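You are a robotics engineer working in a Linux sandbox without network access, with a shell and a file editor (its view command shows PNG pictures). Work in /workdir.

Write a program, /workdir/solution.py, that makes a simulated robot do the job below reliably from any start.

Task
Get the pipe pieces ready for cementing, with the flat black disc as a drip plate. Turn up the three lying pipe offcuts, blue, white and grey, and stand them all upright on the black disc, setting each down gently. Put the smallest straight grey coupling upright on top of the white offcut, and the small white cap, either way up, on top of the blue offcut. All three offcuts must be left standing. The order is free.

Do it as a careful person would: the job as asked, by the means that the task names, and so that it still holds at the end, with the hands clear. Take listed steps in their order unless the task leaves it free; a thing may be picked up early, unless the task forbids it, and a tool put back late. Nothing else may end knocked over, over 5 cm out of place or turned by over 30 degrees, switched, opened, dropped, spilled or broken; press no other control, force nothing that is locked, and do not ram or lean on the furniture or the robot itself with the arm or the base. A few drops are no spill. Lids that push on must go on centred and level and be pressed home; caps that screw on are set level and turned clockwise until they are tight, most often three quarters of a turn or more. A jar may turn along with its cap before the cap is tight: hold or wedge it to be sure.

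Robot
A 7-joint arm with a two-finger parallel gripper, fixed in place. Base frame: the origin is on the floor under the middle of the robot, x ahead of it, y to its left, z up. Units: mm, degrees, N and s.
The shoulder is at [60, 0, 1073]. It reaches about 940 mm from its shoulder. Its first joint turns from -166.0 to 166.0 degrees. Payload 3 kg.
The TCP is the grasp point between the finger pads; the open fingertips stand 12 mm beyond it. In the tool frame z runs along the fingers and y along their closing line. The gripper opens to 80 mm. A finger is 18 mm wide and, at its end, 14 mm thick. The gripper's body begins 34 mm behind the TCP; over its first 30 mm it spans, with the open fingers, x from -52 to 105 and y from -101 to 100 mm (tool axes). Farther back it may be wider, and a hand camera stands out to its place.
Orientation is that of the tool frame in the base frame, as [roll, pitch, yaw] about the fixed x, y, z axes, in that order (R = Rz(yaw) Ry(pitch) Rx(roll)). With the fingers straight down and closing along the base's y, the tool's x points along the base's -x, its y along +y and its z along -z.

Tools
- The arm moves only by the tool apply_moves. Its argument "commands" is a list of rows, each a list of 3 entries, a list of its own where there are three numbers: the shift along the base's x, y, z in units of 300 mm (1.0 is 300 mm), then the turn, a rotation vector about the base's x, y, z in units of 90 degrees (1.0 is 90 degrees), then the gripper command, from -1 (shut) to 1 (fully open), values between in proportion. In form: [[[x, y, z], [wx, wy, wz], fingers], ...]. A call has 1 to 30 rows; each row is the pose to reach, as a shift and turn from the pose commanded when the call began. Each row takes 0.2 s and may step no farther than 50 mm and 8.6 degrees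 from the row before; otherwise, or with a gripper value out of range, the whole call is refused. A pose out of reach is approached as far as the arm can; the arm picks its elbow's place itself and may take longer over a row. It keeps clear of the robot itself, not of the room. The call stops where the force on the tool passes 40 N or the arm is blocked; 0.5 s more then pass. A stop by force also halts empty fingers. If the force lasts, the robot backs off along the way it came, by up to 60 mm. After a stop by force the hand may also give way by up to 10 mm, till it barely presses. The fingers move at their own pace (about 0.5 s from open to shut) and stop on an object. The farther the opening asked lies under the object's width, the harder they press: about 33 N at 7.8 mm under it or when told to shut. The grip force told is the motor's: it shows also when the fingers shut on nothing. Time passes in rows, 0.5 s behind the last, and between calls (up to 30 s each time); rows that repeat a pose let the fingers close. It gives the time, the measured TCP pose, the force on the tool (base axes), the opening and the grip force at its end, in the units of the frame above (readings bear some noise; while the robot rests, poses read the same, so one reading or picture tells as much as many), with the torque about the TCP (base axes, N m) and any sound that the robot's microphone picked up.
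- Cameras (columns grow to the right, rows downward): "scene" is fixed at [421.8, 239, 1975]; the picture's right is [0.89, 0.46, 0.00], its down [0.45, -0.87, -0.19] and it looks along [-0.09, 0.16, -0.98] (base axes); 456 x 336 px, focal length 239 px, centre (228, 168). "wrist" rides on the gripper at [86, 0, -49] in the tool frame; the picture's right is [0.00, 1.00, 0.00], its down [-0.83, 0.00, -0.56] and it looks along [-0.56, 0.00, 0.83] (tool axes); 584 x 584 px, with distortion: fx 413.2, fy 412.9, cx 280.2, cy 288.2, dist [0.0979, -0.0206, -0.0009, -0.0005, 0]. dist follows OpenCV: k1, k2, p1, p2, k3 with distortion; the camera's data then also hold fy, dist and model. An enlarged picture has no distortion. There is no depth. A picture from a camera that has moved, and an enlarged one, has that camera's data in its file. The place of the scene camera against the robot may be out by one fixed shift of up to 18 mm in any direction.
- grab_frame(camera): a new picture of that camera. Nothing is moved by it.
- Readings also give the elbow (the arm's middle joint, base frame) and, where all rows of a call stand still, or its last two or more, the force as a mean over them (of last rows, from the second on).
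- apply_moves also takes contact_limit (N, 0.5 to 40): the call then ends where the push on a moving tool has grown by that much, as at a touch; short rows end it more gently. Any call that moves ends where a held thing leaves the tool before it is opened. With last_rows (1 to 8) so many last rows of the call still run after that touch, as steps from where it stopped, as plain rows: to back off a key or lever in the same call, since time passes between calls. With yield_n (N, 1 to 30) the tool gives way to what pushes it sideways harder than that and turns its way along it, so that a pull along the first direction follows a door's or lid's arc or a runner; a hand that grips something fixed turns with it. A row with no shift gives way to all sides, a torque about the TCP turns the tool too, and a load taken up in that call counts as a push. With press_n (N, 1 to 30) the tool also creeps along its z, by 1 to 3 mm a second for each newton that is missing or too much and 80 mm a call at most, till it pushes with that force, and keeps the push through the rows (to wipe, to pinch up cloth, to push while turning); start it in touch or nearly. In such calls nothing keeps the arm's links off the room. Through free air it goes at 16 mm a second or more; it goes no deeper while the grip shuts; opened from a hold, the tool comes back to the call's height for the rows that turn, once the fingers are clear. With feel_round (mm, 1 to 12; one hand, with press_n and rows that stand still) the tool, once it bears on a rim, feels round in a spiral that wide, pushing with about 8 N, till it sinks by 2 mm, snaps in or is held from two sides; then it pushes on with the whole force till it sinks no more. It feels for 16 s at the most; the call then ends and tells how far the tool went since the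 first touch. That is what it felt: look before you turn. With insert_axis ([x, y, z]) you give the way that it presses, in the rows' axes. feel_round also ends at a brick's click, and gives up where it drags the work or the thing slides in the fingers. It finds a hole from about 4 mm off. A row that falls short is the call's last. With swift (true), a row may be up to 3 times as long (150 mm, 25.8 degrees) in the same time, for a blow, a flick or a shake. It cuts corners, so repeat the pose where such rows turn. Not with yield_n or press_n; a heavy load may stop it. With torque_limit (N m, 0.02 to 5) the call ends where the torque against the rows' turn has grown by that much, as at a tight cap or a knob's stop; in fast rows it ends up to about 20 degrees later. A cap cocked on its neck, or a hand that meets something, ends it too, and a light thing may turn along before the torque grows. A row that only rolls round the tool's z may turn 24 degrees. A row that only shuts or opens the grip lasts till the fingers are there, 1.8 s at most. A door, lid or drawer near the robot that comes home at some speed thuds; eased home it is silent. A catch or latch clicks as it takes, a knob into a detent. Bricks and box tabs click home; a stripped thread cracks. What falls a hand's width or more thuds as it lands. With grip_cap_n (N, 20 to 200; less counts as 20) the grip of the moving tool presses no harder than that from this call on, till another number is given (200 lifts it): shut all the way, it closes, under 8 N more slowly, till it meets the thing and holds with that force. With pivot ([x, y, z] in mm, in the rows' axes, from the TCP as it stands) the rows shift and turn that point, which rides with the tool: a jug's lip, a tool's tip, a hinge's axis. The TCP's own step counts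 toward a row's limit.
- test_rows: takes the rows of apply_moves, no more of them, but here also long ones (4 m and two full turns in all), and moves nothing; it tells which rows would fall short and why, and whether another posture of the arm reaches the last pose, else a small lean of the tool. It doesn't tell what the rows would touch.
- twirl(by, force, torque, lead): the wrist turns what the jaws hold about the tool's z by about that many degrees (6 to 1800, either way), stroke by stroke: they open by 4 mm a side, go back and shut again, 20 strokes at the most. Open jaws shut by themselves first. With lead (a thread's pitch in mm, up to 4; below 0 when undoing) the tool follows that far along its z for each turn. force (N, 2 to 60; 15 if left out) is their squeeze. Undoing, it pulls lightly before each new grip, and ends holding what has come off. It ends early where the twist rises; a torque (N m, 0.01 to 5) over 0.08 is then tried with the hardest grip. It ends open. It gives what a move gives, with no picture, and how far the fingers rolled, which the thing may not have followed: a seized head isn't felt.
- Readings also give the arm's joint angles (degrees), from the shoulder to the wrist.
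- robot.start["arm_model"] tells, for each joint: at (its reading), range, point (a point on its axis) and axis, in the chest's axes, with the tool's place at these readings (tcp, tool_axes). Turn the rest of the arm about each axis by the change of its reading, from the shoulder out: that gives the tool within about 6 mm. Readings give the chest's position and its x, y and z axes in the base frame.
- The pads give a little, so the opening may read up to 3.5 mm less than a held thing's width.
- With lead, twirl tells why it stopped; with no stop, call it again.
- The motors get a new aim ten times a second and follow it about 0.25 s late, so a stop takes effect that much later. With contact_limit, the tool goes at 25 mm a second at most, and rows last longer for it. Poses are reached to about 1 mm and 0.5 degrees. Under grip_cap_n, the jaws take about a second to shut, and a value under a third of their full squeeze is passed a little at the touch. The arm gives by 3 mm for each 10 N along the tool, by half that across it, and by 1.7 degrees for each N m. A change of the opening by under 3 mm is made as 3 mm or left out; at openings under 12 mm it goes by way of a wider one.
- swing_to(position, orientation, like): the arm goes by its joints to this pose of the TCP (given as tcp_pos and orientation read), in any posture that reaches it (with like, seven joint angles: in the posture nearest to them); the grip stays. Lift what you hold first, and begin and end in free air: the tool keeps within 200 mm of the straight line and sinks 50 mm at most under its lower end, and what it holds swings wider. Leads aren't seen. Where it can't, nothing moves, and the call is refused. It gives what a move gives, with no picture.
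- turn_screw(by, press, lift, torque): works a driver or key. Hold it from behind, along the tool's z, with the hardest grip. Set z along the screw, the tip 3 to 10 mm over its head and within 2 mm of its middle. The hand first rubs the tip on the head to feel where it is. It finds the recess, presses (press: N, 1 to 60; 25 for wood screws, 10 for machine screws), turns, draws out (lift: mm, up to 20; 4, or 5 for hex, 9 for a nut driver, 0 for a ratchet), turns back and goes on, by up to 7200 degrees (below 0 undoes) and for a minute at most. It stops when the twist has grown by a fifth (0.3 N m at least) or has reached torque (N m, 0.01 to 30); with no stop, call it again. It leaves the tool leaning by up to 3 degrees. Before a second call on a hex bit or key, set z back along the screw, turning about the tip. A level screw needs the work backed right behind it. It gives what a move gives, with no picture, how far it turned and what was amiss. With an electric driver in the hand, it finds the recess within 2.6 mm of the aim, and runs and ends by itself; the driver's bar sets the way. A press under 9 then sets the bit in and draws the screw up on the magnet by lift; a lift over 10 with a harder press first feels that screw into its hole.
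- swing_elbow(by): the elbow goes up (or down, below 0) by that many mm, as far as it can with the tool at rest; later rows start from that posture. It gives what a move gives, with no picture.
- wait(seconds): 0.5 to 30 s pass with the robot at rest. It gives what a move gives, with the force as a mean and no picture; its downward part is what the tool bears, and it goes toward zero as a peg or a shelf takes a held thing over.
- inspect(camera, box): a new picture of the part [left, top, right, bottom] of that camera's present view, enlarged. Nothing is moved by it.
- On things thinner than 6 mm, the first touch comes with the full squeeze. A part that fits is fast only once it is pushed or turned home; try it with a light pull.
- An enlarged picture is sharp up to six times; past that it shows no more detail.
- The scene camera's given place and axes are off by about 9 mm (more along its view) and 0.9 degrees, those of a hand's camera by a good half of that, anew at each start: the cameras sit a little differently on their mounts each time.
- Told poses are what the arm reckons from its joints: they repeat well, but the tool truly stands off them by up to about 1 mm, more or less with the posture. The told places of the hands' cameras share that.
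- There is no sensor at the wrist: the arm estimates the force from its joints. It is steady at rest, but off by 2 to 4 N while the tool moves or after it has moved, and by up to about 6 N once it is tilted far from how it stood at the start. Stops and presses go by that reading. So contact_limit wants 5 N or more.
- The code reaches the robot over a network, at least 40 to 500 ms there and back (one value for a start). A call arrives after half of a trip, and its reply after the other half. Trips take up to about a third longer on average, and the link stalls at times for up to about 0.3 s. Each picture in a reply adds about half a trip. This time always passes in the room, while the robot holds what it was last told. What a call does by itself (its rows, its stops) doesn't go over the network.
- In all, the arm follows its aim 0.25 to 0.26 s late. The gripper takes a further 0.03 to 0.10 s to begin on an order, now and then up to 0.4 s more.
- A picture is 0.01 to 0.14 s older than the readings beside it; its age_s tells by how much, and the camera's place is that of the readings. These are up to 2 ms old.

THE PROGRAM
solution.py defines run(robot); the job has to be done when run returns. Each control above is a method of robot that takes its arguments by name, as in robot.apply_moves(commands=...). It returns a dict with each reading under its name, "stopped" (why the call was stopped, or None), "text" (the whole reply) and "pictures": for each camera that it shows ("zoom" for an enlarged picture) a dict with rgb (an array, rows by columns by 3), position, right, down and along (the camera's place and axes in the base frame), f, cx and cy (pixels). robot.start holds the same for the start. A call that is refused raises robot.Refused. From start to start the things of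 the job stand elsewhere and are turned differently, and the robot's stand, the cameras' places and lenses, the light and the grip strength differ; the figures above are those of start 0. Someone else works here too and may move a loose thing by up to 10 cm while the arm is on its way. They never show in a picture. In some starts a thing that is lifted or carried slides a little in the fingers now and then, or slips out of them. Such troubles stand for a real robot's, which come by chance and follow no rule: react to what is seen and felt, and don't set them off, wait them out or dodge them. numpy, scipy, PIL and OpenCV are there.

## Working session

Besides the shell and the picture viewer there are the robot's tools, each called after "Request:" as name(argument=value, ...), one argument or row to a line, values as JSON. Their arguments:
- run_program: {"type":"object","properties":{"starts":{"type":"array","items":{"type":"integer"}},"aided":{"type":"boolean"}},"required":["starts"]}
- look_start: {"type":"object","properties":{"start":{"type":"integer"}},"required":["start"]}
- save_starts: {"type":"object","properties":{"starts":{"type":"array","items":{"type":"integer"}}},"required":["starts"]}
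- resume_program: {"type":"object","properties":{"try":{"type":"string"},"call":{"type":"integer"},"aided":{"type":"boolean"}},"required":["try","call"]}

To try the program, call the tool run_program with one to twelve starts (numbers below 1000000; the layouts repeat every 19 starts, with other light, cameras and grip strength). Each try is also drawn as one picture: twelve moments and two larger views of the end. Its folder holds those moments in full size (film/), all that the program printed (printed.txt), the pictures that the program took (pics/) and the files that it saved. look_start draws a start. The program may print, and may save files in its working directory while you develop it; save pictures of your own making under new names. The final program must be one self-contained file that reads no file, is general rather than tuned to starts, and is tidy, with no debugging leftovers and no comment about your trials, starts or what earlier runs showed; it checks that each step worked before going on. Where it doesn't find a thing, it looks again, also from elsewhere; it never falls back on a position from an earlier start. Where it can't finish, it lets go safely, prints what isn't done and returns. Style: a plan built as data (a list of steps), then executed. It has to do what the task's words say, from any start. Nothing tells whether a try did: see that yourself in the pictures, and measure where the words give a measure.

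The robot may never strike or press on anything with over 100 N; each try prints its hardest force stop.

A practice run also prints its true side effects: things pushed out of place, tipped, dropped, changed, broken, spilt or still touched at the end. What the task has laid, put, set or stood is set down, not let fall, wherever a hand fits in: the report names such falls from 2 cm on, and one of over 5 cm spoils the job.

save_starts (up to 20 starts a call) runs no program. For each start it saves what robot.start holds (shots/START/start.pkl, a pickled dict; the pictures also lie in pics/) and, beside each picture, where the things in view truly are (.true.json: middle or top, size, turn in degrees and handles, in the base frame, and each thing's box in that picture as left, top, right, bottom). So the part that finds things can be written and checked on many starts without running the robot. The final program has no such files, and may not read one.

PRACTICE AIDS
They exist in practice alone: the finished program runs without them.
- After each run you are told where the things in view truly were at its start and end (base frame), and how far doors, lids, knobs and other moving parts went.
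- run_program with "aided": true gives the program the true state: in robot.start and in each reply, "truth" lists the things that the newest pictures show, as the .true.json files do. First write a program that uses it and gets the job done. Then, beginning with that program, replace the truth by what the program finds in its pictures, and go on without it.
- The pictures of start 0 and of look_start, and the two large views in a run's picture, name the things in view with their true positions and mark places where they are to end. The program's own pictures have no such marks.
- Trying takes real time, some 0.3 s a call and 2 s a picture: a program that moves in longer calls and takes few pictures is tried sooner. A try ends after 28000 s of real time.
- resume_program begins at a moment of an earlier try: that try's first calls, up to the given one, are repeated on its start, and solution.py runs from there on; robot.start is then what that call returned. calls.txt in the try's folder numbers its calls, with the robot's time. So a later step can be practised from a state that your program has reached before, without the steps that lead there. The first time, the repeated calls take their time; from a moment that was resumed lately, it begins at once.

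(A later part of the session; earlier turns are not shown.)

```bash
cd /workdir; cat dev/p5_hand.py dev/p6_scout.py; sed -n 1,60p dev/t_back.py
```

```text
# --------------------------------------------------------------------------- moving the hand

class Hand:
    """The robot's hand: where it is, what it holds, and the calls that move it."""

    def __init__(self, robot):
        self.robot = robot
        self.opening = FULL_OPENING
        self.held = None                # in the tool frame
        self.dropped = None             # in the base frame, as it left the fingers
        self.mount = np.zeros(6)
        joints = robot.start["joint angles"]
        self.pose = posed(STILL, joints[0] - joints[6], 0)
        self.read(robot.start, self.pose)

    def read(self, reply, aim):
        self.latest = None
        self.origin = np.array(reply["tcp_pos"], float)
        self.axes = Rotation.from_euler("xyz", reply["orientation"], degrees=True).as_matrix()
        self.width, self.joints = reply["grip_width"], np.array(reply["joint angles"])
        azimuth = nearest_turn(bearing(self.axes[:, 1]) - 90, (self.pose[3] + aim[3]) / 2)
        tilt = np.degrees(np.arctan2(-self.axes[2, 0], -self.axes[2, 2]))
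        self.pose = posed(self.origin, azimuth, tilt, np.degrees(np.arcsin(self.axes[2, 1])))

    @property
    def shape(self):
        return hand_shape(self.opening if self.held is None else self.width, self.held)

    @property
    def load(self):
        """What is held, as a list of tubes in the base frame."""
        return [] if self.held is None else [self.held.in_base(self.origin, self.axes)]

    def rows(self, poses):
        turns = Rotation.from_matrix(tool_axes(poses) @ self.axes.T).as_rotvec(degrees=True)
        for before, turn in zip(turns, turns[1:]):
            if np.linalg.norm(turn - before) > 180:         # past half a turn: keep going the same way
                turn -= 360 * unit(turn)
        fingers = 2 * self.opening / FULL_OPENING - 1
        return [[((pose[:3] - self.origin) / 300).tolist(), (turn / 90).tolist(), fingers]
                for pose, turn in zip(poses, turns)]

    def call(self, control, aim, **arguments):
        """Use a control; tells why it stopped, if it did, and notices a lost load."""
        try:
            reply = control(**arguments)
        except self.robot.Refused as refusal:
            raise Unreachable(f"the robot refused a move ({refusal})") from refusal
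        self.read(reply, aim)
        if self.held is not None and self.width < 2 * self.held.kind.radius - 8:
            (self.dropped,), self.held = self.load, None
            raise Knock(f"the {self.dropped.kind.name} is no longer in the fingers")
        return reply["stopped"]

    def send(self, rows, aim, **limits):
        return self.call(self.robot.apply_moves, aim, commands=rows, **limits)

    def raise_elbow(self):
        """Undo the elbow's sideways drift, as the planned arm has it on top."""
        if abs(self.joints[2]) > 30:
            self.call(self.robot.swing_elbow, self.pose, by=300)

    def change_posture(self, joints):
        """Swing the arm into the posture nearest to these joint angles; the hand ends where it is."""
        angles = Rotation.from_matrix(self.axes).as_euler("xyz", degrees=True)
        stopped = self.call(self.robot.swing_to, self.pose, position=self.origin.tolist(),
                            orientation=angles.tolist(), like=joints.tolist())
        if stopped:
            raise Knock(f"the arm was stopped ({stopped})")

    def can_follow(self, path):
        poses = sampled(path, 400.0, 40.0)[1:]
        return len(poses) > 30 or "would fall short" not in self.robot.test_rows(commands=self.rows(poses))

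    def follow(self, path, pace=1.0):
        """Go along a path, easing in and out of each leg."""
        pace *= 1.0 if self.held is None else 0.7
        stops = sampled([self.pose, *path[1:]], 800 * pace, 100.0)
        for a, b in zip(stops, stops[1:]):
            steps = stretch(a, b, 36 * pace, 6.5 * pace)
            if steps < 0.02 and len(stops) > 2:
                continue
            count = int(steps) + 3
            speed = np.minimum(np.minimum(np.arange(count), np.arange(count)[::-1]) + 1, 3)
            parts = np.cumsum(speed) / speed.sum()
            stopped = self.send(self.rows(a + np.outer(parts, b - a)), b)
            if stopped:
                raise Knock(f"the arm was stopped ({stopped})")
            if stretch(self.pose, b, 6.0, 3.0) > 1:
                raise Trouble("the arm fell short of a pose")
            if steps > 4:
                self.raise_elbow()

    def settle_at(self, pose):
        """A short, slow move, repeated till the pose is met closely."""
        for _ in range(2):
            if stretch(self.pose, pose, 1.0, 0.8) < 1:
                break
            self.follow([self.pose, pose], 0.5)
        if stretch(self.pose, pose, 2.5, 2.0) > 1:
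            raise Trouble("the arm fell short of a pose")

    def feel_toward(self, pose, limit, step):
        """Go straight to the pose, but stop at a touch; tells whether there was one."""
        count = min(int(stretch(self.pose, pose, step, 1.0)) + 1, 30)
        poses = np.linspace(self.pose, pose, count + 1)[1:]
        return bool(self.send(self.rows(poses), pose, contact_limit=limit))

    def set_fingers(self, opening):
        if opening != self.opening:
            self.opening = opening
            self.send([[[0, 0, 0], [0, 0, 0], 2 * opening / FULL_OPENING - 1]] * 2, self.pose)

    def picture(self):
        """What the hand camera shows; one picture serves until the next move."""
        if self.latest is None:
            self.call(self.robot.wait, self.pose, seconds=0.5)
            data = self.robot.grab_frame(camera="wrist")["pictures"]["wrist"]
            self.latest = Picture(data, (self.origin, self.axes, self.width))
        self.latest.correct(self.mount)
        return self.latest


# --------------------------------------------------------------------------- finding things

CLOSE, WIDE = 250.0, 420.0                               # distances to look from
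FREE_AIR = (120.0, 250.0)                                # from the bench's front edge and top
SURVEY_STOPS = ((260, -420), (70, -280), (260, -140), (50, 0), (260, 140), (30, 280), (260, 420))    # depth, along
CALIBRATION_VIEWS = ((260, 0, -60), (150, 34, -60), (150, 0, 50), (150, 34, 150))    # distance, slant, azimuth


class Scout:
    """Takes the hand through the room, and keeps up with what its camera shows there."""

    def __init__(self, robot):
        self.hand = Hand(robot)
        first = [Picture(data) for data in robot.start["pictures"].values()]
        self.room = Room(replace(find_bench(first), doubt=60.0))
        self.planner = Planner(Arm(robot.start), self.room)

    def go_to(self, goals):
        """Go to the first of these poses that there is a way to."""
        hand = self.hand
        for path in filter(hand.can_follow, self.planner.routes(hand.pose, hand.joints, goals, hand.shape)):
            hand.follow(path)
            return path[-1]
        raise Unreachable("found no clear way")

    @property
    def planned_joints(self):
        return self.planner.arm.solve(self.hand.pose[None])[1][0]

    @property
    def flipped(self):
        """Whether the wrist or the shoulder has strayed out of the posture that moves are planned in."""
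        return np.abs(self.hand.joints - self.planned_joints).max() > 90

    def travel(self, goals):
        """Go to one of the poses; a flipped arm with an empty hand is first swung back, where the air is free."""
        hand, bench = self.hand, self.room.bench
        if hand.held is None and self.flipped:
            aside, tilt = np.array(list(itertools.product((0, -150, 150), (0, -20, 20, -40, 40)))).T
            places = bench.point(FREE_AIR[0], bench.along(hand.origin) + aside, FREE_AIR[1])
            poses = posed(places, hand.pose[3], hand.pose[4] + tilt)
            with suppress(Unreachable):
                self.go_to(poses[ranked(self.planner.strain(poses) + np.abs(aside) / 150 + np.abs(tilt) / 40)])
                if self.flipped:
                    hand.change_posture(self.planned_joints)
        return self.go_to(goals)

    def look_at(self, target, distance, slant=0.0, azimuth=None):
        """A picture of the target, past whatever is held."""
        hand = self.hand
        shape, sides = (hand_shape(FULL_OPENING), (0.0,)) if hand.held is None else (hand.shape, (-0.38, 0.38))
        azimuth = hand.pose[3] if azimuth is None else azimuth
        self.travel(self.planner.viewpoints(target, distance, slant, azimuth, shape, sides))
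        if hand.held is None:
            hand.set_fingers(FULL_OPENING)
        return hand.picture()

    def look_closely(self, tube, azimuth=None):
        if tube.upright and tube.kind != DISC:
            return self.look_at(tube.top, CLOSE, 22.0, azimuth)
        return self.look_at(tube.centre, CLOSE + tube.kind.radius, 0.0, azimuth)

    def another_azimuth(self, target):
        choices = self.planner.azimuths(target)[4:-4]
        return self.planner.random.choice(choices[np.abs(choices - self.hand.pose[3]) > 60])

    def survey(self):
        """Map the bench, the tray and the things, and measure how the hand camera is mounted."""
        room, self.hand.mount = self.room, np.zeros(6)
        pictures = [self.look_at(room.bench.point(*stop), WIDE) for stop in SURVEY_STOPS]
        room.warmth = np.median([np.median(picture.tones[..., 1][picture.open_view > 0]) for picture in pictures])
        self.map_furniture(pictures, 25.0)
        room.tubes = assign(candidates(pictures, (CAP, WHITE), room))
        self.find(CAP)
        self.calibrate(room.tubes[CAP])
        for picture in pictures:
            picture.correct(self.hand.mount)
        self.map_furniture(pictures, 0.0)
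        room.tubes = assign(candidates(pictures, KINDS, room, [room.tubes[CAP]])) | {CAP: room.tubes[CAP]}
        if COUPLING in room.tubes and room.tubes[COUPLING].upright:
            room.tubes[COUPLING] = replace(room.tubes[COUPLING], way=1)
        room.elbows = find_elbows(pictures, room)
        room.tubes = {kind: tube for kind, tube in room.tubes.items() if not any(map(tube.overlaps, room.elbows))}
        places = room.bench.along(np.array([room.tray.centre] + [tube.centre for tube in room.tubes.values()]))
        room.span = places.min(), places.max()

    def map_furniture(self, pictures, doubt):
        room = self.room
        room.bench = replace(find_bench(pictures, room.bench), doubt=doubt + 10)
        tray = find_tray(pictures, room)
        if tray is None:
            raise Trouble("the tray was not found")
        room.tray = replace(tray, doubt=doubt / 2)

    def calibrate(self, tube):
        """Find the camera's mounting error from how one thing seems to shift between views."""
        ahead, height, sightings = bearing(tube.centre - self.planner.arm.shoulder), tube.centre[2], []
        for distance, slant, turn in CALIBRATION_VIEWS:
            picture = self.look_at(tube.centre, distance, slant, ahead + turn)
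            fit = fit_tube(picture, tube, [(18 * way, STILL) for way in np.eye(3)], picture.open_view)
            sightings.append((picture, (fit.tube.centre - picture.origin) @ picture.axes))
            mount, centre, misfit = solve_mount(sightings, height)
            if not fit.good or misfit > 4:
                raise Trouble("the views for the camera's calibration disagree")
            self.hand.mount, tube = mount, replace(tube, centre=centre)
        self.room.note(replace(tube, centre=np.r_[centre[:2], height]))

    def certain_tubes(self):
        room = self.room
        tubes = [tube for kind, tube in room.tubes.items() if kind not in room.doubtful | {DISC}]
        return tubes + room.elbows + self.hand.load

    def view_of(self, picture, tube):
        """The part of the picture in which nothing known stands before this thing."""
        def distance(other):
            return np.linalg.norm(other.centre - picture.origin)

        view = picture.view_past([other for other in self.certain_tubes() if other.kind != tube.kind
                                  and (tube.kind == DISC or distance(other) < distance(tube))])
        for wall in self.room.tray.walls_between(picture.origin, tube.centre):
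            picture.cover(view, wall)
        return view

    def sight(self, picture, tube, reach, strict=False):
        """Whether the thing is within `reach` of this place, where it is then noted; None if out of view."""
        view = self.view_of(picture, tube)
        fit = refit(picture, tube, reach, view)
        if not fit.shows(0.35):
            return None
        if ((fit.clear if strict else fit.good) and has_its_colour(picture, fit.tube, view, self.room.warmth)
                and not any(fit.tube.overlaps(arm) for arm in self.room.elbows)):
            self.room.note(fit.tube)
            return True
        return False

    def views_for(self, kind):
        """Pictures of where the thing was last, of its surroundings, and then of the whole bench."""
        room, last = self.room, self.room.tubes.get(kind)
        looks = []
        if last is not None:
            looks += [lambda: self.look_closely(last),
                      lambda: self.look_closely(last, self.another_azimuth(last.centre)),
                      lambda: self.look_at(last.centre, WIDE, 0.0, self.another_azimuth(last.centre))]
        alongs = room.bench.along(room.tray.centre) + np.arange(-850.0, 151, 200)
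        places = room.bench.point(np.array([[20.0], [210.0], [400.0]]), alongs).reshape(-1, 3)
        near = self.hand.origin if last is None else last.centre
        looks += [partial(self.look_at, place, 0.8 * WIDE, 0.0, room.bench.yaw)
                  for place in sorted(places, key=partial(apart, near))]
        for look in looks:
            try:
                yield look()
            except Unreachable:
                continue

    def find(self, kind):
        """Get a close look at the thing, searching ever wider if it is not where it was."""
        room, last, rejected = self.room, self.room.tubes.get(kind), []
        room.doubtful |= {kind} | {other for other in TOP_DOWN if kind != DISC and room.stands_on(other, kind)}
        for picture in self.views_for(kind):
            for other in TOP_DOWN:
                if other in room.doubtful and other in room.tubes:
                    self.sight(picture, room.tubes[other], 20 if other == kind else 6, strict=True)
            if kind not in room.doubtful:
                return
            fits = candidates([picture], room.doubtful, room, self.certain_tubes())
            tube = assign([fit for fit in fits if fit.tube.kind != kind
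                           or not any(fit.tube.overlaps(other) for other in rejected)]).get(kind)
            if tube is not None:
                if last is not None and last.upright and tube.upright and abs(last.centre[2] - tube.centre[2]) < 8:
                    tube = replace(tube, way=last.way)      # shifted, not fallen
                room.tubes[kind] = tube
                for _ in range(2):
                    if self.sight(self.look_closely(tube, self.another_azimuth(tube.centre)), tube, 20, strict=True):
                        return
                rejected.append(tube)
        raise Missing(f"the {kind.name} was not found")

    def approach(self, kind, goals):
        """Go to one of the poses beside the thing, and make sure that it is still there."""
        hand, room = self.hand, self.room
        opening, before = hand.opening, room.tubes[kind]
        goal = self.travel(goals)
        if hand.held is None and self.flipped:
            self.travel(goal[None])
        if self.sight(hand.picture(), before, 8) is False:
            self.find(kind)
            after = room.tubes[kind]
            if np.linalg.norm(after.centre - before.centre) > 5 or abs(after.axis @ before.axis) < 0.99:
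                raise Trouble(f"the {kind.name} has moved")
            hand.set_fingers(opening)
            self.travel(goal[None])
        return goal

    def read_way_up(self, kind):
        """Tell a fallen coupling's ends apart by its print, looking at one side after another."""
        hand, room, tube = self.hand, self.room, self.room.tubes[kind]
        poses = self.planner.viewpoints(tube.centre, 150.0, 48.0, hand.pose[3], hand_shape(FULL_OPENING))
        eyes = poses[:, :3] + tool_axes(poses) @ CAMERA_PLACE
        new_sides = unit(eyes - tube.centre) @ tube.normals(8).T > 0.48
        with suppress(Unreachable):
            while new_sides.any() and room.tubes[kind].unread:
                gain = new_sides.sum(1)
                pose = self.travel(poses[ranked(np.where(gain > 0, np.linspace(0, 8, len(gain)) - gain, np.inf))])
                new_sides[:, new_sides[(poses == pose).all(1).argmax()]] = False
                hand.set_fingers(FULL_OPENING)
                picture = hand.picture()
                if self.sight(picture, room.tubes[kind], 4):
                    tube = room.tubes[kind]
                    room.tubes[kind] = replace(tube, way=print_side(picture, tube, self.view_of(picture, tube)))


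"""Map of where a fallen coupling can be got back, three offcuts standing: python dev/t_back.py layout [variant.py..]"""
import sys; N=int(sys.argv[1]); VAR=sys.argv[2:]; sys.argv=sys.argv[:1]
exec(open('/workdir/dev/fake.py').read().split("if __name__")[0])
for f in VAR: exec(open(f).read())
def case(n,d,a,yaw,kind=COUPLING,show=False):
    global F
    F=Fake(n); job=Job(F,PLAN); r=F.room
    c=r.tubes[DISC].top; ah=bearing(c-job.planner.arm.shoulder)
    for s in PLAN[:3]: r.tubes[s.thing]=standing(s.thing,c+s.spot[0]*heading(ah)+s.spot[1]*heading(ah+90))
    c=r.bench.point(float(d),r.bench.along(r.tray.centre)+a); c[2]=r.ground(c)
    x=Tube(kind,c+FLAT*kind.radius*UP,heading(r.bench.yaw+yaw),1) if yaw is not None else replace(standing(kind,c),way=1)
    d0=r.bench.depth(x.centre); keep=r.bench; r.bench=replace(keep,front=keep.front+15); ok=F.free(x,True); r.bench=keep
    if not ok: return ' '
    r.tubes[kind]=x; room=job.room; room.bench=replace(r.bench,doubt=10); room.tray=r.tray; room.tubes=dict(r.tubes); room.elbows=r.elbows
    pl=room.bench.along(np.array([room.tray.centre]+[u.centre for u in true_room(n%19).tubes.values()])); room.span=pl.min(),pl.max()
    log=[]
    def rk(k):
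        ch=job.choose_rake(room.tubes[k]); stroke,top=ch[1:3]; log.append('T' if top else 'R'); show and print('  rake',ch[0][0].round(),stroke.round(),ch[2:])
        room.tubes[k]=replace(room.tubes[k],centre=room.tubes[k].centre+(stroke-3*unit(stroke))*(.5 if top else 1))
    def pk(k,g,p): log.append(('S' if g.askew else 'P') if k==kind else 'a'); job.took=room.tubes.pop(k); show and print('  pick',k.name,g,p[0].round())
    def aside(): t=job.took; room.tubes[t.kind]=replace(t,centre=job.places_on_bench(t,t.upright)[0][0])
    job.rake,job.pick,job.find,job.put_aside,job.let_go=rk,pk,lambda k:None,aside,aside
    for _ in range(2):
        try: job.take(kind,next(s for s in PLAN if s.thing==kind)); return log[0]
        except Trouble as e:
            if 'still out' not in str(e): break
    return '#'
if __name__=='__main__' and N>=0:
    rng=np.random.default_rng(0); t0=time.process_time(); r=true_room(N); tot=''
    print('layout',N,'front',round(r.bench.front),'tray along',round(r.bench.along(r.tray.centre)),'disc',np.round([r.bench.depth(r.tubes[DISC].centre),r.bench.along(r.tubes[DISC].centre-r.tray.centre)]))
    for d in (440,470,495,515,533):
        row=''.join(case(N,d,a,rng.uniform(0,180)) for a in range(-150,-800,-50)); print(f'{d:4d}',row,flush=True); tot+=row
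    print('fail',tot.count('#'),'cpu',round(time.process_time()-t0))
```

```bash
cd /workdir; sed -n 322,331p dev/p1_base.py; sed -n 1,14p dev/p2_plan.py; cat dev/mk.sh
```

```text
        finally:
            self.tubes = kept

    def note(self, tube):
        """Take a sighting as certain; it also bears out the offcut that the thing stands on."""
        self.tubes[tube.kind] = tube
        self.doubtful -= {tube.kind} | {base for base in self.tubes if base != DISC and self.stands_on(tube.kind, base)}


# --------------------------------------------------------------------------- the robot's own shape

def loft(layers, spacing=12.0):
    """Points on the skin of a body whose cross-sections are given as (z, x0, x1, y0, y1)."""
    def steps(a, b, size):
        return np.linspace(a, b, int(np.ceil(size / spacing)) + 1)

    layers = np.array(layers, float)
    cuts = [layers[0]]
    for a, b in zip(layers, layers[1:]):
        cuts += list(steps(a, b, abs(b[0] - a[0]))[1:])
    return np.array([(x, y, z) for i, (z, x0, x1, y0, y1) in enumerate(cuts)
                     for x in steps(x0, x1, x1 - x0) for y in steps(y0, y1, y1 - y0)
                     if i == 0 or x in (x0, x1) or y in (y0, y1)])
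#!/bin/bash
cd /workdir; cat dev/p[1-7]_*.py "$@" > solution.py; mkdir -p /tmp/imp; cd /tmp/imp; python -c "import runpy;runpy.run_path('/workdir/solution.py')['run']" && echo built
```

```bash
cd /workdir; grep -n "def hand_shape" -A 32 dev/p*.py | cut -c1-170; grep -n "SHELF\|HOVER" dev/p*.py dev/fake.py dev/t_*.py | cut -c1-190; cat dev/ed.py
```

```text
dev/p2_plan.py:39:def hand_shape(opening, held=None):
dev/p2_plan.py-40-    """The hand, with what it holds, as balls (x, y, z, radius with a margin) in the tool frame."""
dev/p2_plan.py-41-    finger = FINGER + (0, opening / 2, 0, 0)
dev/p2_plan.py-42-    parts = [PALM, finger, finger * (1, -1, 1, 1)]
dev/p2_plan.py-43-    if held is not None:
dev/p2_plan.py-44-        parts.append(balls(held.skin(), 0.0))
dev/p2_plan.py-45-    return np.vstack(parts)
dev/p2_plan.py-46-
dev/p2_plan.py-47-
dev/p2_plan.py-48-class Arm:
dev/p2_plan.py-49-    """The arm's kinematics, to tell beforehand what it reaches and where its wrist will be."""
dev/p2_plan.py-50-
dev/p2_plan.py-51-    def __init__(self, start):
dev/p2_plan.py-52-        model, chest = start["arm_model"], np.array(start["chest axes"])
dev/p2_plan.py-53-        self.at, self.range = np.array(model["at"]), np.array(model["range"])
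dev/p2_plan.py-54-        self.points = np.array(model["point"]) @ chest + start["chest position"]
dev/p2_plan.py-55-        self.axes = np.array(model["axis"]) @ chest
dev/p2_plan.py-56-        self.tcp = np.array(model["tcp"]) @ chest + start["chest position"]
dev/p2_plan.py-57-        self.tool = (np.array(model["tool_axes"]) @ chest).T
dev/p2_plan.py-58-        self.shoulder = self.points[1]
dev/p2_plan.py-59-
dev/p2_plan.py-60-    def forward(self, joints):
dev/p2_plan.py-61-        turn, shift = np.tile(np.eye(3), (len(joints), 1, 1)), np.zeros((len(joints), 3))
dev/p2_plan.py-62-        points, axes = [], []
dev/p2_plan.py-63-        for point, axis, angle in zip(self.points, self.axes, (joints - self.at).T):
dev/p2_plan.py-64-            points.append(turn @ point + shift)
dev/p2_plan.py-65-            axes.append(turn @ axis)
dev/p2_plan.py-66-            turn = turn @ Rotation.from_rotvec(np.outer(angle, axis), degrees=True).as_matrix()
dev/p2_plan.py-67-            shift = points[-1] - turn @ point
dev/p2_plan.py-68-        return turn @ self.tcp + shift, turn @ self.tool, np.stack(points, 1), np.stack(axes, 1)
dev/p2_plan.py-69-
dev/p2_plan.py-70-    def step(self, joints, poses, rest=0.0):
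dev/p2_plan.py-71-        """The least change of the joints toward the poses, and the error before it; `rest` lifts the elbow."""
dev/p1_base.py:71:SHELF_FRONT, SHELF_UNDERSIDE = 420.0, 305.0              # from the bench's front edge and top
dev/p1_base.py:226:        return np.minimum(BENCH_DEPTH - depth, outside_corner(SHELF_FRONT - depth, SHELF_UNDERSIDE - height))
dev/p1_base.py:295:        return barred.mean() + max(self.bench.depth(centre) - SHELF_FRONT + 150, 0) / 1000
dev/p2_plan.py:249:HOVER = 65.0
dev/p7_job.py:81:        cost = self.planner.rate(shifted(poses, HOVER * UP), poses, hand_shape(grip.opening))
dev/p7_job.py:142:                cost = sum(planner.rate(shifted(poses, way), poses, shape) for way in (HOVER * UP, stroke))
dev/p7_job.py:183:        pose = shifted(self.approach(kind, shifted(poses, HOVER * UP)), -HOVER * UP)
dev/p7_job.py:194:        hand.follow([hand.pose, back, shifted(back, HOVER * UP)], 0.5)
dev/p7_job.py:200:        hover = self.approach(kind, shifted(poses, HOVER * UP))
dev/p7_job.py:204:        hand.settle_at(shifted(pose, 0.7 * HOVER * UP))
def sub(path, old, new, count=1):
    path='/workdir/dev/'+path
    s=open(path).read()
    assert s.count(old)>=1, (path, old)
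    open(path,'w').write(s.replace(old,new,count))
def between(path, a, b, new):
    path='/workdir/dev/'+path
    s=open(path).read(); i=s.index(a); j=s.index(b,i) if b else len(s)
    open(path,'w').write(s[:i]+new+s[j:])
```

```bash
cd /workdir; cat dev/fake.py; cat dev/spy.py; cat dev/force3.py
```

```text
"""Offline stand-in: tracked kinematics, ideal vision, my own random moves and drops. python dev/fake.py first count [-v]"""
import pickle,glob,time,sys,json,io,contextlib,os,traceback
os.environ['OMP_NUM_THREADS']='1'; os.environ['OPENBLAS_NUM_THREADS']='1'
SRC=os.environ.get('SRC','/workdir/dev')
for f in sorted(glob.glob(SRC+'/p[1-7]_*.py')): exec(open(f).read())
cv2.setNumThreads(1)
NAMES={(32,100):WHITE,(32,80):GREY,(32,130):BLUE,(34,16):CAP,(28,39):COUPLING,(33,46):MIDDLE_COUPLING,(40,56):LARGE_COUPLING,(150,6):DISC}
V='-v' in sys.argv
_L=pickle.load(open('/workdir/runs/033_start395/log.pkl','rb'))[12]['room']
def true_room(n):
    T={}
    for t in json.load(open(f'/workdir/shots/{n}/pics/000_scene.true.json'))['things']:
        k='size' in t and NAMES.get((int(t['size'][0]),int(t['size'][2])))
        if k: T[k]=t
    yaw=T[WHITE]['yaw']+90; w=np.r_[T[WHITE]['centre'][:2],860.]
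    room=Room(Bench(yaw,w@heading(yaw)-124)); room.tray=Tray(w+110*heading(yaw)+330*heading(yaw+90),yaw+3)
    def loc(u,v,z): return room.tray.centre+u*heading(yaw+3)+v*heading(yaw+93)+z*UP
    room.tubes={MIDDLE_COUPLING:standing(MIDDLE_COUPLING,loc(-91,125,4)),LARGE_COUPLING:standing(LARGE_COUPLING,loc(-26,60,4)),COUPLING:replace(standing(COUPLING,loc(-32,133,4)),way=1)}
    for k in (WHITE,GREY,BLUE): room.tubes[k]=Tube(k,np.array(T[k]['centre']),heading(yaw+90 if False else T[k]['yaw']+90))
    for k in (CAP,DISC): room.tubes[k]=standing(k,np.r_[T[k]['centre'][:2],860.])
    for k,(u,v) in zip(ELBOW_ARMS,((55,-85),(70,15),(-40,-60))):
        room.elbows+=[Tube(k,loc(u,v,4+k.radius)+(k.length/2-k.radius)*heading(yaw+a),heading(yaw+a)) for a in (0,90)]
    return room
class Refused(Exception): pass
class Fake:
    Refused=Refused
    def __init__(s,seed):
        s.rng=np.random.default_rng(seed); n=seed%19
        m=[k for k in list(range(19))+list(range(100,140)) if k%19==n]; m=m[s.rng.integers(len(m))]
        s.start=pickle.load(open(f'/workdir/shots/{m}/start.pkl','rb')); s.room=true_room(n); s.arm=Arm(s.start)
        s.q=np.array(s.start['joint angles'],float); s.width=80.; s.held=None; s.calls=0; s.ev=[]; s.tests=0; s.minj6=99; s.hits=set()
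        s.movee=s.rng.choice([COUPLING,COUPLING,CAP,BLUE,WHITE,GREY,DISC]) if s.rng.random()<0.7 else None
        s.slip=0.02*(s.rng.random()<0.5); s.label=s.rng.uniform(0,360); s.swings=0
    def fk(s,q=None):
        t,R,p,a=s.arm.forward((s.q if q is None else q)[None]); return t[0],R[0],p[0],a[0]
    def step(s,q,pos,R,pull=None):
        tcp,tool,points,axes=s.fk(q); e=np.r_[(pos-tcp)/600,Rotation.from_matrix(R@tool.T).as_rotvec()]
        J=np.c_[np.cross(axes,tcp-points)/600,axes].T; free=np.ones(7); lo,hi=s.arm.range.T
        for _ in range(2):
            Jf=J*free; P=Jf.T@np.linalg.inv(Jf@Jf.T+2e-4*np.eye(6)); dq=P@e
            if pull is not None: dq=dq+pull-P@(J@pull)
            n=q+np.degrees(dq); out=(n<lo)|(n>hi)
            if not out.any(): break
            free[out]=0
        d=np.degrees(dq); return np.clip(q+d/max(1,np.abs(d).max()/15),lo,hi),np.abs(e).max()
    def reach(s,q,pos,R):
        for i in range(14):
            q,e=s.step(q,pos,R)
            if e<0.008 and i: return q,True
        return q,False
    def reply(s,stopped=None):
        t,R,_,_=s.fk(); s.calls+=1
        if V: print('    ',t.round(),s.job.hand.pose[3:].round() if hasattr(s,'job') else '',s.q.round().astype(int),round(s.width),stopped or '')
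        return {'tcp_pos':t,'orientation':Rotation.from_matrix(R).as_euler('xyz',degrees=True),'grip_width':s.width,'joint angles':s.q.copy(),'stopped':stopped}
    def poses(s,commands):
        t,R,_,_=s.fk(); return [(t+300*np.array(r[0]),Rotation.from_rotvec(90*np.array(r[1]),degrees=True).as_matrix()@R) for r in commands]
    def test_rows(s,commands):
        s.tests+=1; q=s.q.copy(); p0,R0=s.fk()[:2]
        for p,R in s.poses(commands):
            w=Rotation.from_matrix(R@R0.T).as_rotvec(); n=int(max(np.linalg.norm(p-p0)/50,np.linalg.norm(w)/.15))+1
            for a in np.arange(1,n+1)/n:
                q,ok=s.reach(q,p0+a*(p-p0),Rotation.from_rotvec(a*w).as_matrix()@R0)
                if not ok: return {'would fall short':1}
            p0,R0=p,R
        return {}
    def lowest(s,tube): return tube.skin()[:,2].min()+(1-FLAT)*tube.kind.radius*(not tube.upright)
    def support(s,tube):
        z=float(s.room.ground(tube.centre))
        return max([z]+[o.top[2] for k,o in s.room.tubes.items() if k!=DISC and o.upright and apart(o.top,tube.foot)<8])
    def apply_moves(s,commands,contact_limit=None):
        opening=(commands[-1][2]+1)*40
        for p,R in s.poses(commands):
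            s.q,ok=s.reach(s.q,p,R); s.minj6=min(s.minj6,s.q[5])
            t,R,pts,ax=s.fk()
            if not ok: break
            links=np.array([pts[5],pts[5]+60*ax[5],pts[5]-60*ax[5],pts[5]-110*ax[4],pts[5]-220*ax[4],pts[3]])
            if s.room.distances(links).min()<50: s.hits.add('link')
            if not contact_limit:
                sh=hand_shape(s.width); d=s.room.distances(t+sh[:,:3]@R.T)
                if d.min()<-2: s.hits.add('hand')
            if contact_limit and s.held:
                h=s.held.in_base(t,R)
                if s.lowest(h)<s.support(h): return s.reply('touch')
            if contact_limit and not s.held and opening==80 and getattr(s,'raking',None):
                if (t+FINGER[:,:3]@R.T)[:,2].min()<0: pass
            if s.held and not contact_limit and s.slip and s.rng.random()<s.slip/4: s.drop(); return s.reply('lost')
            if s.movee in s.room.tubes and not s.held and np.linalg.norm(s.room.tubes[s.movee].centre-t)<130 and s.calls>20 and not contact_limit and hasattr(s,'surveyed'): s.move()
        t,R,_,_=s.fk()
        if opening<1 and not s.held:
            s.width=0.
            for k,tube in s.room.tubes.items():
                if k!=DISC and tube.distance(t)<3:
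                    s.held=tube.in_tool(t,R); s.width=2*k.radius; del s.room.tubes[k]; break
        elif opening>=1:
            s.width=opening
            if s.held:
                h=s.held.in_base(t,R); s.held=None; z=s.support(h)
                if s.lowest(h)-z>20: s.hits.add('fall')
                s.room.tubes[h.kind]=replace(standing(h.kind,np.r_[h.centre[:2],z]),way=int(h.way*np.sign(h.axis[2]))) if h.upright else replace(h,centre=np.r_[h.centre[:2],z+FLAT*h.kind.radius],axis=heading(bearing(h.axis)))
        return s.reply()
    def free(s,t,drop=False):
        r=s.room; sk=t.skin(3.); sk=sk[sk[:,2]>=t.centre[2]]
        if r.bench.depth(t.centre)<t.kind.radius+15 or r.bench.depth(t.centre)>520 or r.tray.distance(sk).min()<0: return False
        return all((o.kind==DISC or (o.distance(sk).min()>0 and t.distance(o.skin()).min()>0)) and not (DISC in (o.kind,t.kind) and (70-max(t.kind.length/2,t.kind.radius) if drop else 0)<apart(o.centre,t.centre)<85+max(t.kind.length,o.kind.length,34)/2) for o in list(r.tubes.values())+r.elbows if o.kind!=t.kind)
    def move(s):
        k,s.movee=s.movee,None; t=s.room.tubes[k]
        if any(s.room.stands_on(a,k) or s.room.stands_on(k,a) for a in s.room.tubes): return
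        tcp,R,_,_=s.fk(); hand=tcp+hand_shape(s.width)[:,:3]@R.T
        for _ in range(30):
            n=replace(t,centre=t.centre+s.rng.uniform(40,100)*heading(s.rng.uniform(0,360)))
            if s.free(n) and s.room.tray.holds(n.centre)==s.room.tray.holds(t.centre) and n.distance(hand).min()>5:
                s.room.tubes[k]=n; s.ev.append('moved '+k.name); V and print('MOVED',k.name,n.centre.round()); return
    def drop(s):
        t,R,_,_=s.fk(); h=s.held.in_base(t,R); k=h.kind; low=h.upright and h.foot[2]<900
        for i in range(300):
            c=h.centre+s.rng.normal(size=3)*((4 if low else 25)+i); c[2]=s.room.ground(c)
            n=replace(standing(k,c),way=int(h.way*(1 if low else s.rng.choice((1,-1))))) if k==CAP or (k==COUPLING and (low or s.rng.random()<.4)) else Tube(k,c+FLAT*k.radius*UP,heading(s.rng.uniform(0,360)),abs(h.way))
            if s.free(n,True) and n.distance(t+hand_shape(0.)[:,:3]@R.T).min()>0: break
        s.room.tubes[k]=n; s.held=None; s.width=0.; s.slip*=.5; s.ev.append('slip '+k.name); V and print('SLIP',k.name,n.centre.round(),n.axis.round(1))
    def swing_elbow(s,by):
        p,R,_,_=s.fk()
        for _ in range(40):
            tcp,_,pts,ax=s.fk(); J=np.c_[np.cross(ax,tcp-pts)/600,ax].T; n=np.linalg.svd(J)[2][-1]
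            g=np.cross(ax[:3],pts[3]-pts[:3])[:,2]@n[:3]
            if abs(g)<45: break
            q,ok=s.reach(np.clip(s.q+2*np.sign(g)*n,*s.arm.range.T),p,R)
            if not ok: break
            s.q=q
        return s.reply()
    def swing_to(s,position,orientation,like):
        if s.held: raise Refused('load')
        q,ok=s.reach(np.array(like),np.array(position),Rotation.from_euler('xyz',orientation,degrees=True).as_matrix())
        if not ok: raise Refused('no posture')
        s.q=q; s.swings+=1; V and print("SWING"); return s.reply()
    def wait(s,seconds): return s.reply()
    def grab_frame(s,camera):
        t,R,_,_=s.fk(); d=dict(s.start['pictures']['wrist']); d.update(right=R[:,1],along=R@CAMERA_LOOK,down=np.cross(R@CAMERA_LOOK,R[:,1])); s.ev_pics=getattr(s,'ev_pics',0)+1
        return {'pictures':{'wrist':d}}
def share(picture,t,view):
    p,w=outline(t.kind,t.centre[None],t.axis[None],picture.origin); _,wt,seen=(np.ones(1),np.sqrt(np.linalg.norm(picture.project(p+.1*w)-picture.project(p),axis=-1)),sample(view,picture.project(p)))
    return float((wt*seen).sum()/(wt.sum()+1e-9))
def seen_as(t,guess=None):
    if t.upright: return replace(t,axis=UP,way=guess.way if guess is not None else 0)
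    f=1 if guess is None or guess.axis@t.axis>0 else -1
    return replace(t,axis=f*t.axis,way=guess.way if guess is not None else 0)
def refit(picture,tube,reach,view):
    t=F.room.tubes.get(tube.kind)
    if t is not None and np.abs(t.centre-tube.centre).max()<reach+3 and abs(t.axis@tube.axis)>.97: return Fit(seen_as(t,tube),.8,.8,share(picture,t,view))
    return Fit(tube,.1,.1,share(picture,tube,view))
def candidates(pictures,kinds,room,hiding=()):
    out=[]
    for p in pictures:
        for k in kinds:
            t=F.room.tubes.get(k)
            if t is not None and np.linalg.norm(t.centre-p.origin)<650:
                view=p.view_past(hiding)
                for wall in F.room.tray.walls_between(p.origin,t.centre): p.cover(view,wall)
                out.append(Fit(seen_as(t),.8,.8,share(p,t,view)))
    return [f for f in out if f.good]
has_its_colour=lambda *a:True
find_bench=lambda *a:F.room.bench
find_tray=lambda *a:F.room.tray
find_elbows=lambda *a:list(F.room.elbows)
fit_tube=lambda p,t,*a:Fit(t,.8,.8,1.)
solve_mount=lambda s,h:(np.zeros(6),F.room.tubes[CAP].centre,0.)
fit_load=lambda p,h:Fit(h,.8,.8,1.)
def print_side(picture,tube,view):
    t=F.room.tubes[COUPLING]; n=t.normals(1)[int(F.label)]
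    return int(t.way*np.sign(t.axis@tube.axis)) if unit(picture.origin-t.centre)@n>.45 else 0
Picture.tones=property(lambda s:np.zeros((584,584,2),np.float32))
_rake=Job.rake
def rake(s,kind):
    t=s.room.tubes[kind]; _,stroke,top,_=s.choose_rake(t); F.ev.append('rake'); _rake(s,kind)
    F.room.tubes[kind]=replace(F.room.tubes[kind],centre=F.room.tubes[kind].centre+(stroke-3*unit(stroke))*(.3 if top else 1))
Job.rake=rake
def _tag(name):
    inner=getattr(Job,name)
    def f(s,*a,**k):
        print('>',name,*[getattr(x,'name',None) or x.thing.name for x in a if isinstance(x,(Kind,Step))]); r=inner(s,*a,**k)
        if name=='choose_grip': print('  GRIP',r and (r[0],r[1][0].round()))
        return r
    setattr(Job,name,f)
if V:
    for _n in ('survey','find','choose_grip','read_way_up','rake','pick','set_down','put_aside','recover'): _tag(_n)
_sv=Job.survey
def sv(s): _sv(s); F.surveyed=1
Job.survey=sv
_init=Job.__init__
def keep(s,*a): _init(s,*a); F.job=s
Job.__init__=keep
def one(seed):
    global F
    F=Fake(seed); t0=time.process_time(); out=io.StringIO()
    with contextlib.redirect_stdout(sys.stdout if V else out): run(F)
    r=F.room; ok=all(r.stands_on(s.thing,s.base) for s in PLAN) and r.tubes[COUPLING].way==1
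    tr=Counter(l.replace('Trying again: ','')[:60] for l in out.getvalue().splitlines() if 'no longer' not in l and 'has moved' not in l)
    print(seed,'OK  ' if ok else 'FAIL',f'calls {F.calls} tests {F.tests} swings {F.swings} minj6 {F.minj6:.0f} cpu {time.process_time()-t0:.0f}',sorted(F.hits),F.ev,dict(tr),flush=True)
if __name__=='__main__':
    a,n=int(sys.argv[1]),int(sys.argv[2])
    for seed in range(a,a+n): one(seed)


# ---- development hook: logs only, the job never sees the truth
import pickle, time, traceback
_NAMES={(32,100):WHITE,(32,80):GREY,(32,130):BLUE,(34,16):CAP,(28,39):COUPLING,(33,46):MIDDLE_COUPLING,(40,56):LARGE_COUPLING,(150,6):DISC}
CALLS=open('moves.txt','w',buffering=1)
def say(*a): print(*a,file=CALLS)
def pk(t): return (t.kind.name,t.centre,t.axis)
class Spy:
    def __init__(s,robot): s.r=robot; s.start=robot.start; s.Refused=robot.Refused; s.truth={}; s.note(robot.start); s.log=[]; s.tag=[]; s.t=0
    def note(s,r):
        for t in r.get('truth',[]):
            k='size' in t and _NAMES.get((int(t['size'][0]),int(t['size'][2])))
            if k:
                o=s.truth.get(k.name); h=getattr(s,'__dict__').get('job') and s.job.hand.held
                if o and np.linalg.norm(np.array(o['centre'])-t['centre'])>4 and not (h and h.kind==k): say('  TRUTH moved',k.name,o['centre'],'->',t['centre'],t['tilt'])
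                s.truth[k.name]=t
            if t['name']=='parts tray':
                o=s.truth.get('tray')
                if o and np.linalg.norm(np.array(o['centre'])-t['centre'])>4: say('  TRUTH moved tray',o['centre'],'->',t['centre'])
                s.truth['tray']=t
    def __getattr__(s,n):
        def f(**k):
            r=getattr(s.r,n)(**k)
            if n=='test_rows':
                if 'would fall short' in r: say('   TEST',r['text'][:300].replace('\n',' '))
                return r
            s.note(r)
            if n=='grab_frame':
                j=s.job; say(f'  PIC {len(s.log)}','/'.join(s.tag))
                s.log.append(dict(data=r['pictures']['wrist'],last=s.last,truth=dict(s.truth),held=j.hand.held and pk(j.hand.held),tag='/'.join(s.tag),mount=j.hand.mount,
                                  room=dict(tubes=[pk(t) for t in j.room.tubes.values()],doubtful=[k.name for k in j.room.doubtful],bench=j.room.bench.__dict__,tray=j.room.tray and j.room.tray.__dict__,warmth=j.room.warmth),sights=[]))
            else:
                s.last={a:r[a] for a in ('tcp_pos','orientation','grip_width','joint angles')}; s.t=r['time_s']
                if n!='wait': say('    ',r['time_s'],len(k['commands']) if 'commands' in k else n,r['tcp_pos'],r['orientation'],r['force'],r['grip_width'],np.round(r['joint angles']).astype(int).tolist(),r['stopped'] or '',[(a,r[a]) for a in r if a not in ('stopped','text','time_s','tcp_pos','orientation','force','ft_torque','grip_width','grip_force','joint angles','elbow',"joints allow a turn about the tool's z of",'chest position','chest axes','truth','pictures','mean force')] or '')
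            return r
        return f
def _tagged(name):
    inner=getattr(Job,name)
    def f(s,*a,**k):
        spy=s.hand.robot; label=name+''.join(' '+x.name for x in a if isinstance(x,Kind))+''.join(' '+x.thing.name for x in a if isinstance(x,Step))
        spy.tag.append(label); say('>',spy.t,'/'.join(spy.tag))
        try:
            r=inner(s,*a,**k)
            if name in ('choose_grip','choose_askew_grip'): say('  GRIP',r and (r[0],r[1][0].round()))
            if name in ('read_way_up','find') and a[0]==COUPLING: say('  WAY',s.room.tubes[COUPLING].way,s.room.tubes[COUPLING].axis.round(2),{x:spy.truth.get(COUPLING.name,{}).get(x) for x in ('tilt','yaw')})
            if name=='choose_rake': say('  RAKE',r[0][0].round(),r[1].round(),r[2:])
            if name=='calibrate': say('  MOUNT',s.hand.mount.round(2))
            if name=='survey': say('  ROOM',s.room.bench,s.room.tray,{k.name:t.centre.round(1).tolist() for k,t in s.room.tubes.items()},len(s.room.elbows),s.room.span,s.room.warmth)
            return r
        except Trouble as e:
            say('  TROUBLE',e); raise
        finally: spy.tag.pop()
    setattr(Job,name,f)
for _n in ('survey','calibrate','find','choose_grip','choose_askew_grip','let_go','read_way_up','rake','choose_rake','pick','set_down','put_aside','recover'): _tagged(_n)
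_refit,_fit_load,_solve,_sight,_colour=refit,fit_load,solve_mount,Job.sight,has_its_colour
LAST={}
def refit(*a): LAST['fit']=_refit(*a); LAST['col']=None; return LAST['fit']
def has_its_colour(*a): LAST['col']=bool(_colour(*a)); return LAST['col']
def _err(tube):
    t=SPY.truth.get(tube.kind.name)
    return '' if t is None else f"err {(tube.centre-t['centre']).round(1)} tilt {np.degrees(np.arccos(np.clip(tube.axis[2],-1,1))):.0f}/{t['tilt']}"
def sight(s,picture,tube,reach,strict=False):
    r=_sight(s,picture,tube,reach,strict); f=LAST['fit']; SPY.log[-1]['sights'].append(pk(f.tube))
    say(f"  SIGHT {tube.kind.name} {'strict' if strict else 'loose'} {'YES' if r else 'no' if r is False else 'unseen'} s={f.support:.2f} e={f.ends:.2f} sh={f.share:.2f} col={LAST['col']} shift={(f.tube.centre-tube.centre).round(1)}",_err(f.tube)); return r
Job.sight=sight
def fit_load(picture,held):
    f=_fit_load(picture,held); b=f.tube.in_base(*picture.hand[:2]); SPY.log[-1]['sights'].append(pk(b))
    say(f"  LOAD {held.kind.name} s={f.support:.2f} change={(f.tube.centre-held.centre).round(1)} {np.degrees(np.arccos(min(1,f.tube.axis@held.axis))):.1f}",_err(b)); return f
_marks=print_side
def print_side(*a):
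    r=_marks(*a); say('  MARKS',r); return r
def solve_mount(*a):
    r=_solve(*a); say('  SOLVE',r[0].round(2),r[1].round(1),round(r[2],2)); return r
_run=run
def run(robot):
    global SPY
    SPY=spy=Spy(robot); init=Job.__init__
    def keep(s,*a): spy.job=s; s.hand=Hand(spy); init(s,*a)
    Job.__init__=keep
    try: _run(spy)
    finally:
        say('END',spy.t); print('robot time',spy.t,'pictures',len(spy.log)); pickle.dump(spy.log,open('log.pkl','wb'))
# dev only: lay the coupling down in the tray, to practise getting it out again
PLAN[:]=[PLAN[1],PLAN[3]]
_survey3=Job.survey
def lay(s):
    room,hand=s.room,s.hand; rng=np.random.default_rng(int(abs(hand.robot.start['tcp_pos'][0])*10))
    for _ in range(5):
        try:
            s.find(COUPLING); t=room.tubes[COUPLING]
            for g in sorted(grips(COUPLING,(-45,-38,-30,-22,-10,10)),key=lambda g:g.lean):
                p=s.ways_to_pick(t,g)
                if len(p): break
            s.pick(COUPLING,g,p); break
        except Trouble as e: s.recover(e)
    else: raise RuntimeError('no pick')
    c=t.centre+rng.normal(size=(1500,3))*(45,45,0)+4*UP
    poses=posed(c,rng.choice(s.planner.azimuths(t.centre),1500),g.lean+rng.choice((48.,-48.),1500)); poses[:,:3]-=tool_axes(poses)@hand.held.centre
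    cost=s.planner.rate(shifted(poses,HOVER*UP),poses,hand_shape(44.,hand.held))
    ok=np.isfinite(cost)&room.tray.holds(c); poses,c=poses[ok],c[ok]
    order=np.argsort([-room.crowding(x) for x in c]); say('LAY options',len(order))
    goal=s.travel(shifted(poses[order],HOVER*UP)); hand.feel_toward(shifted(goal,-HOVER*UP),6,3.)
    (h,)=hand.load; hand.held=None; hand.set_fingers(44.); hand.follow([hand.pose,goal],0.5)
    room.tubes[COUPLING]=room.landed(h); room.doubtful.add(COUPLING); say('LAID',h.centre.round(),h.axis.round(2))
def survey(s):
    _survey3(s)
    try: lay(s)
    except Trouble as e: raise RuntimeError(e)
Job.survey=survey
MOST_MISHAPS=8
```

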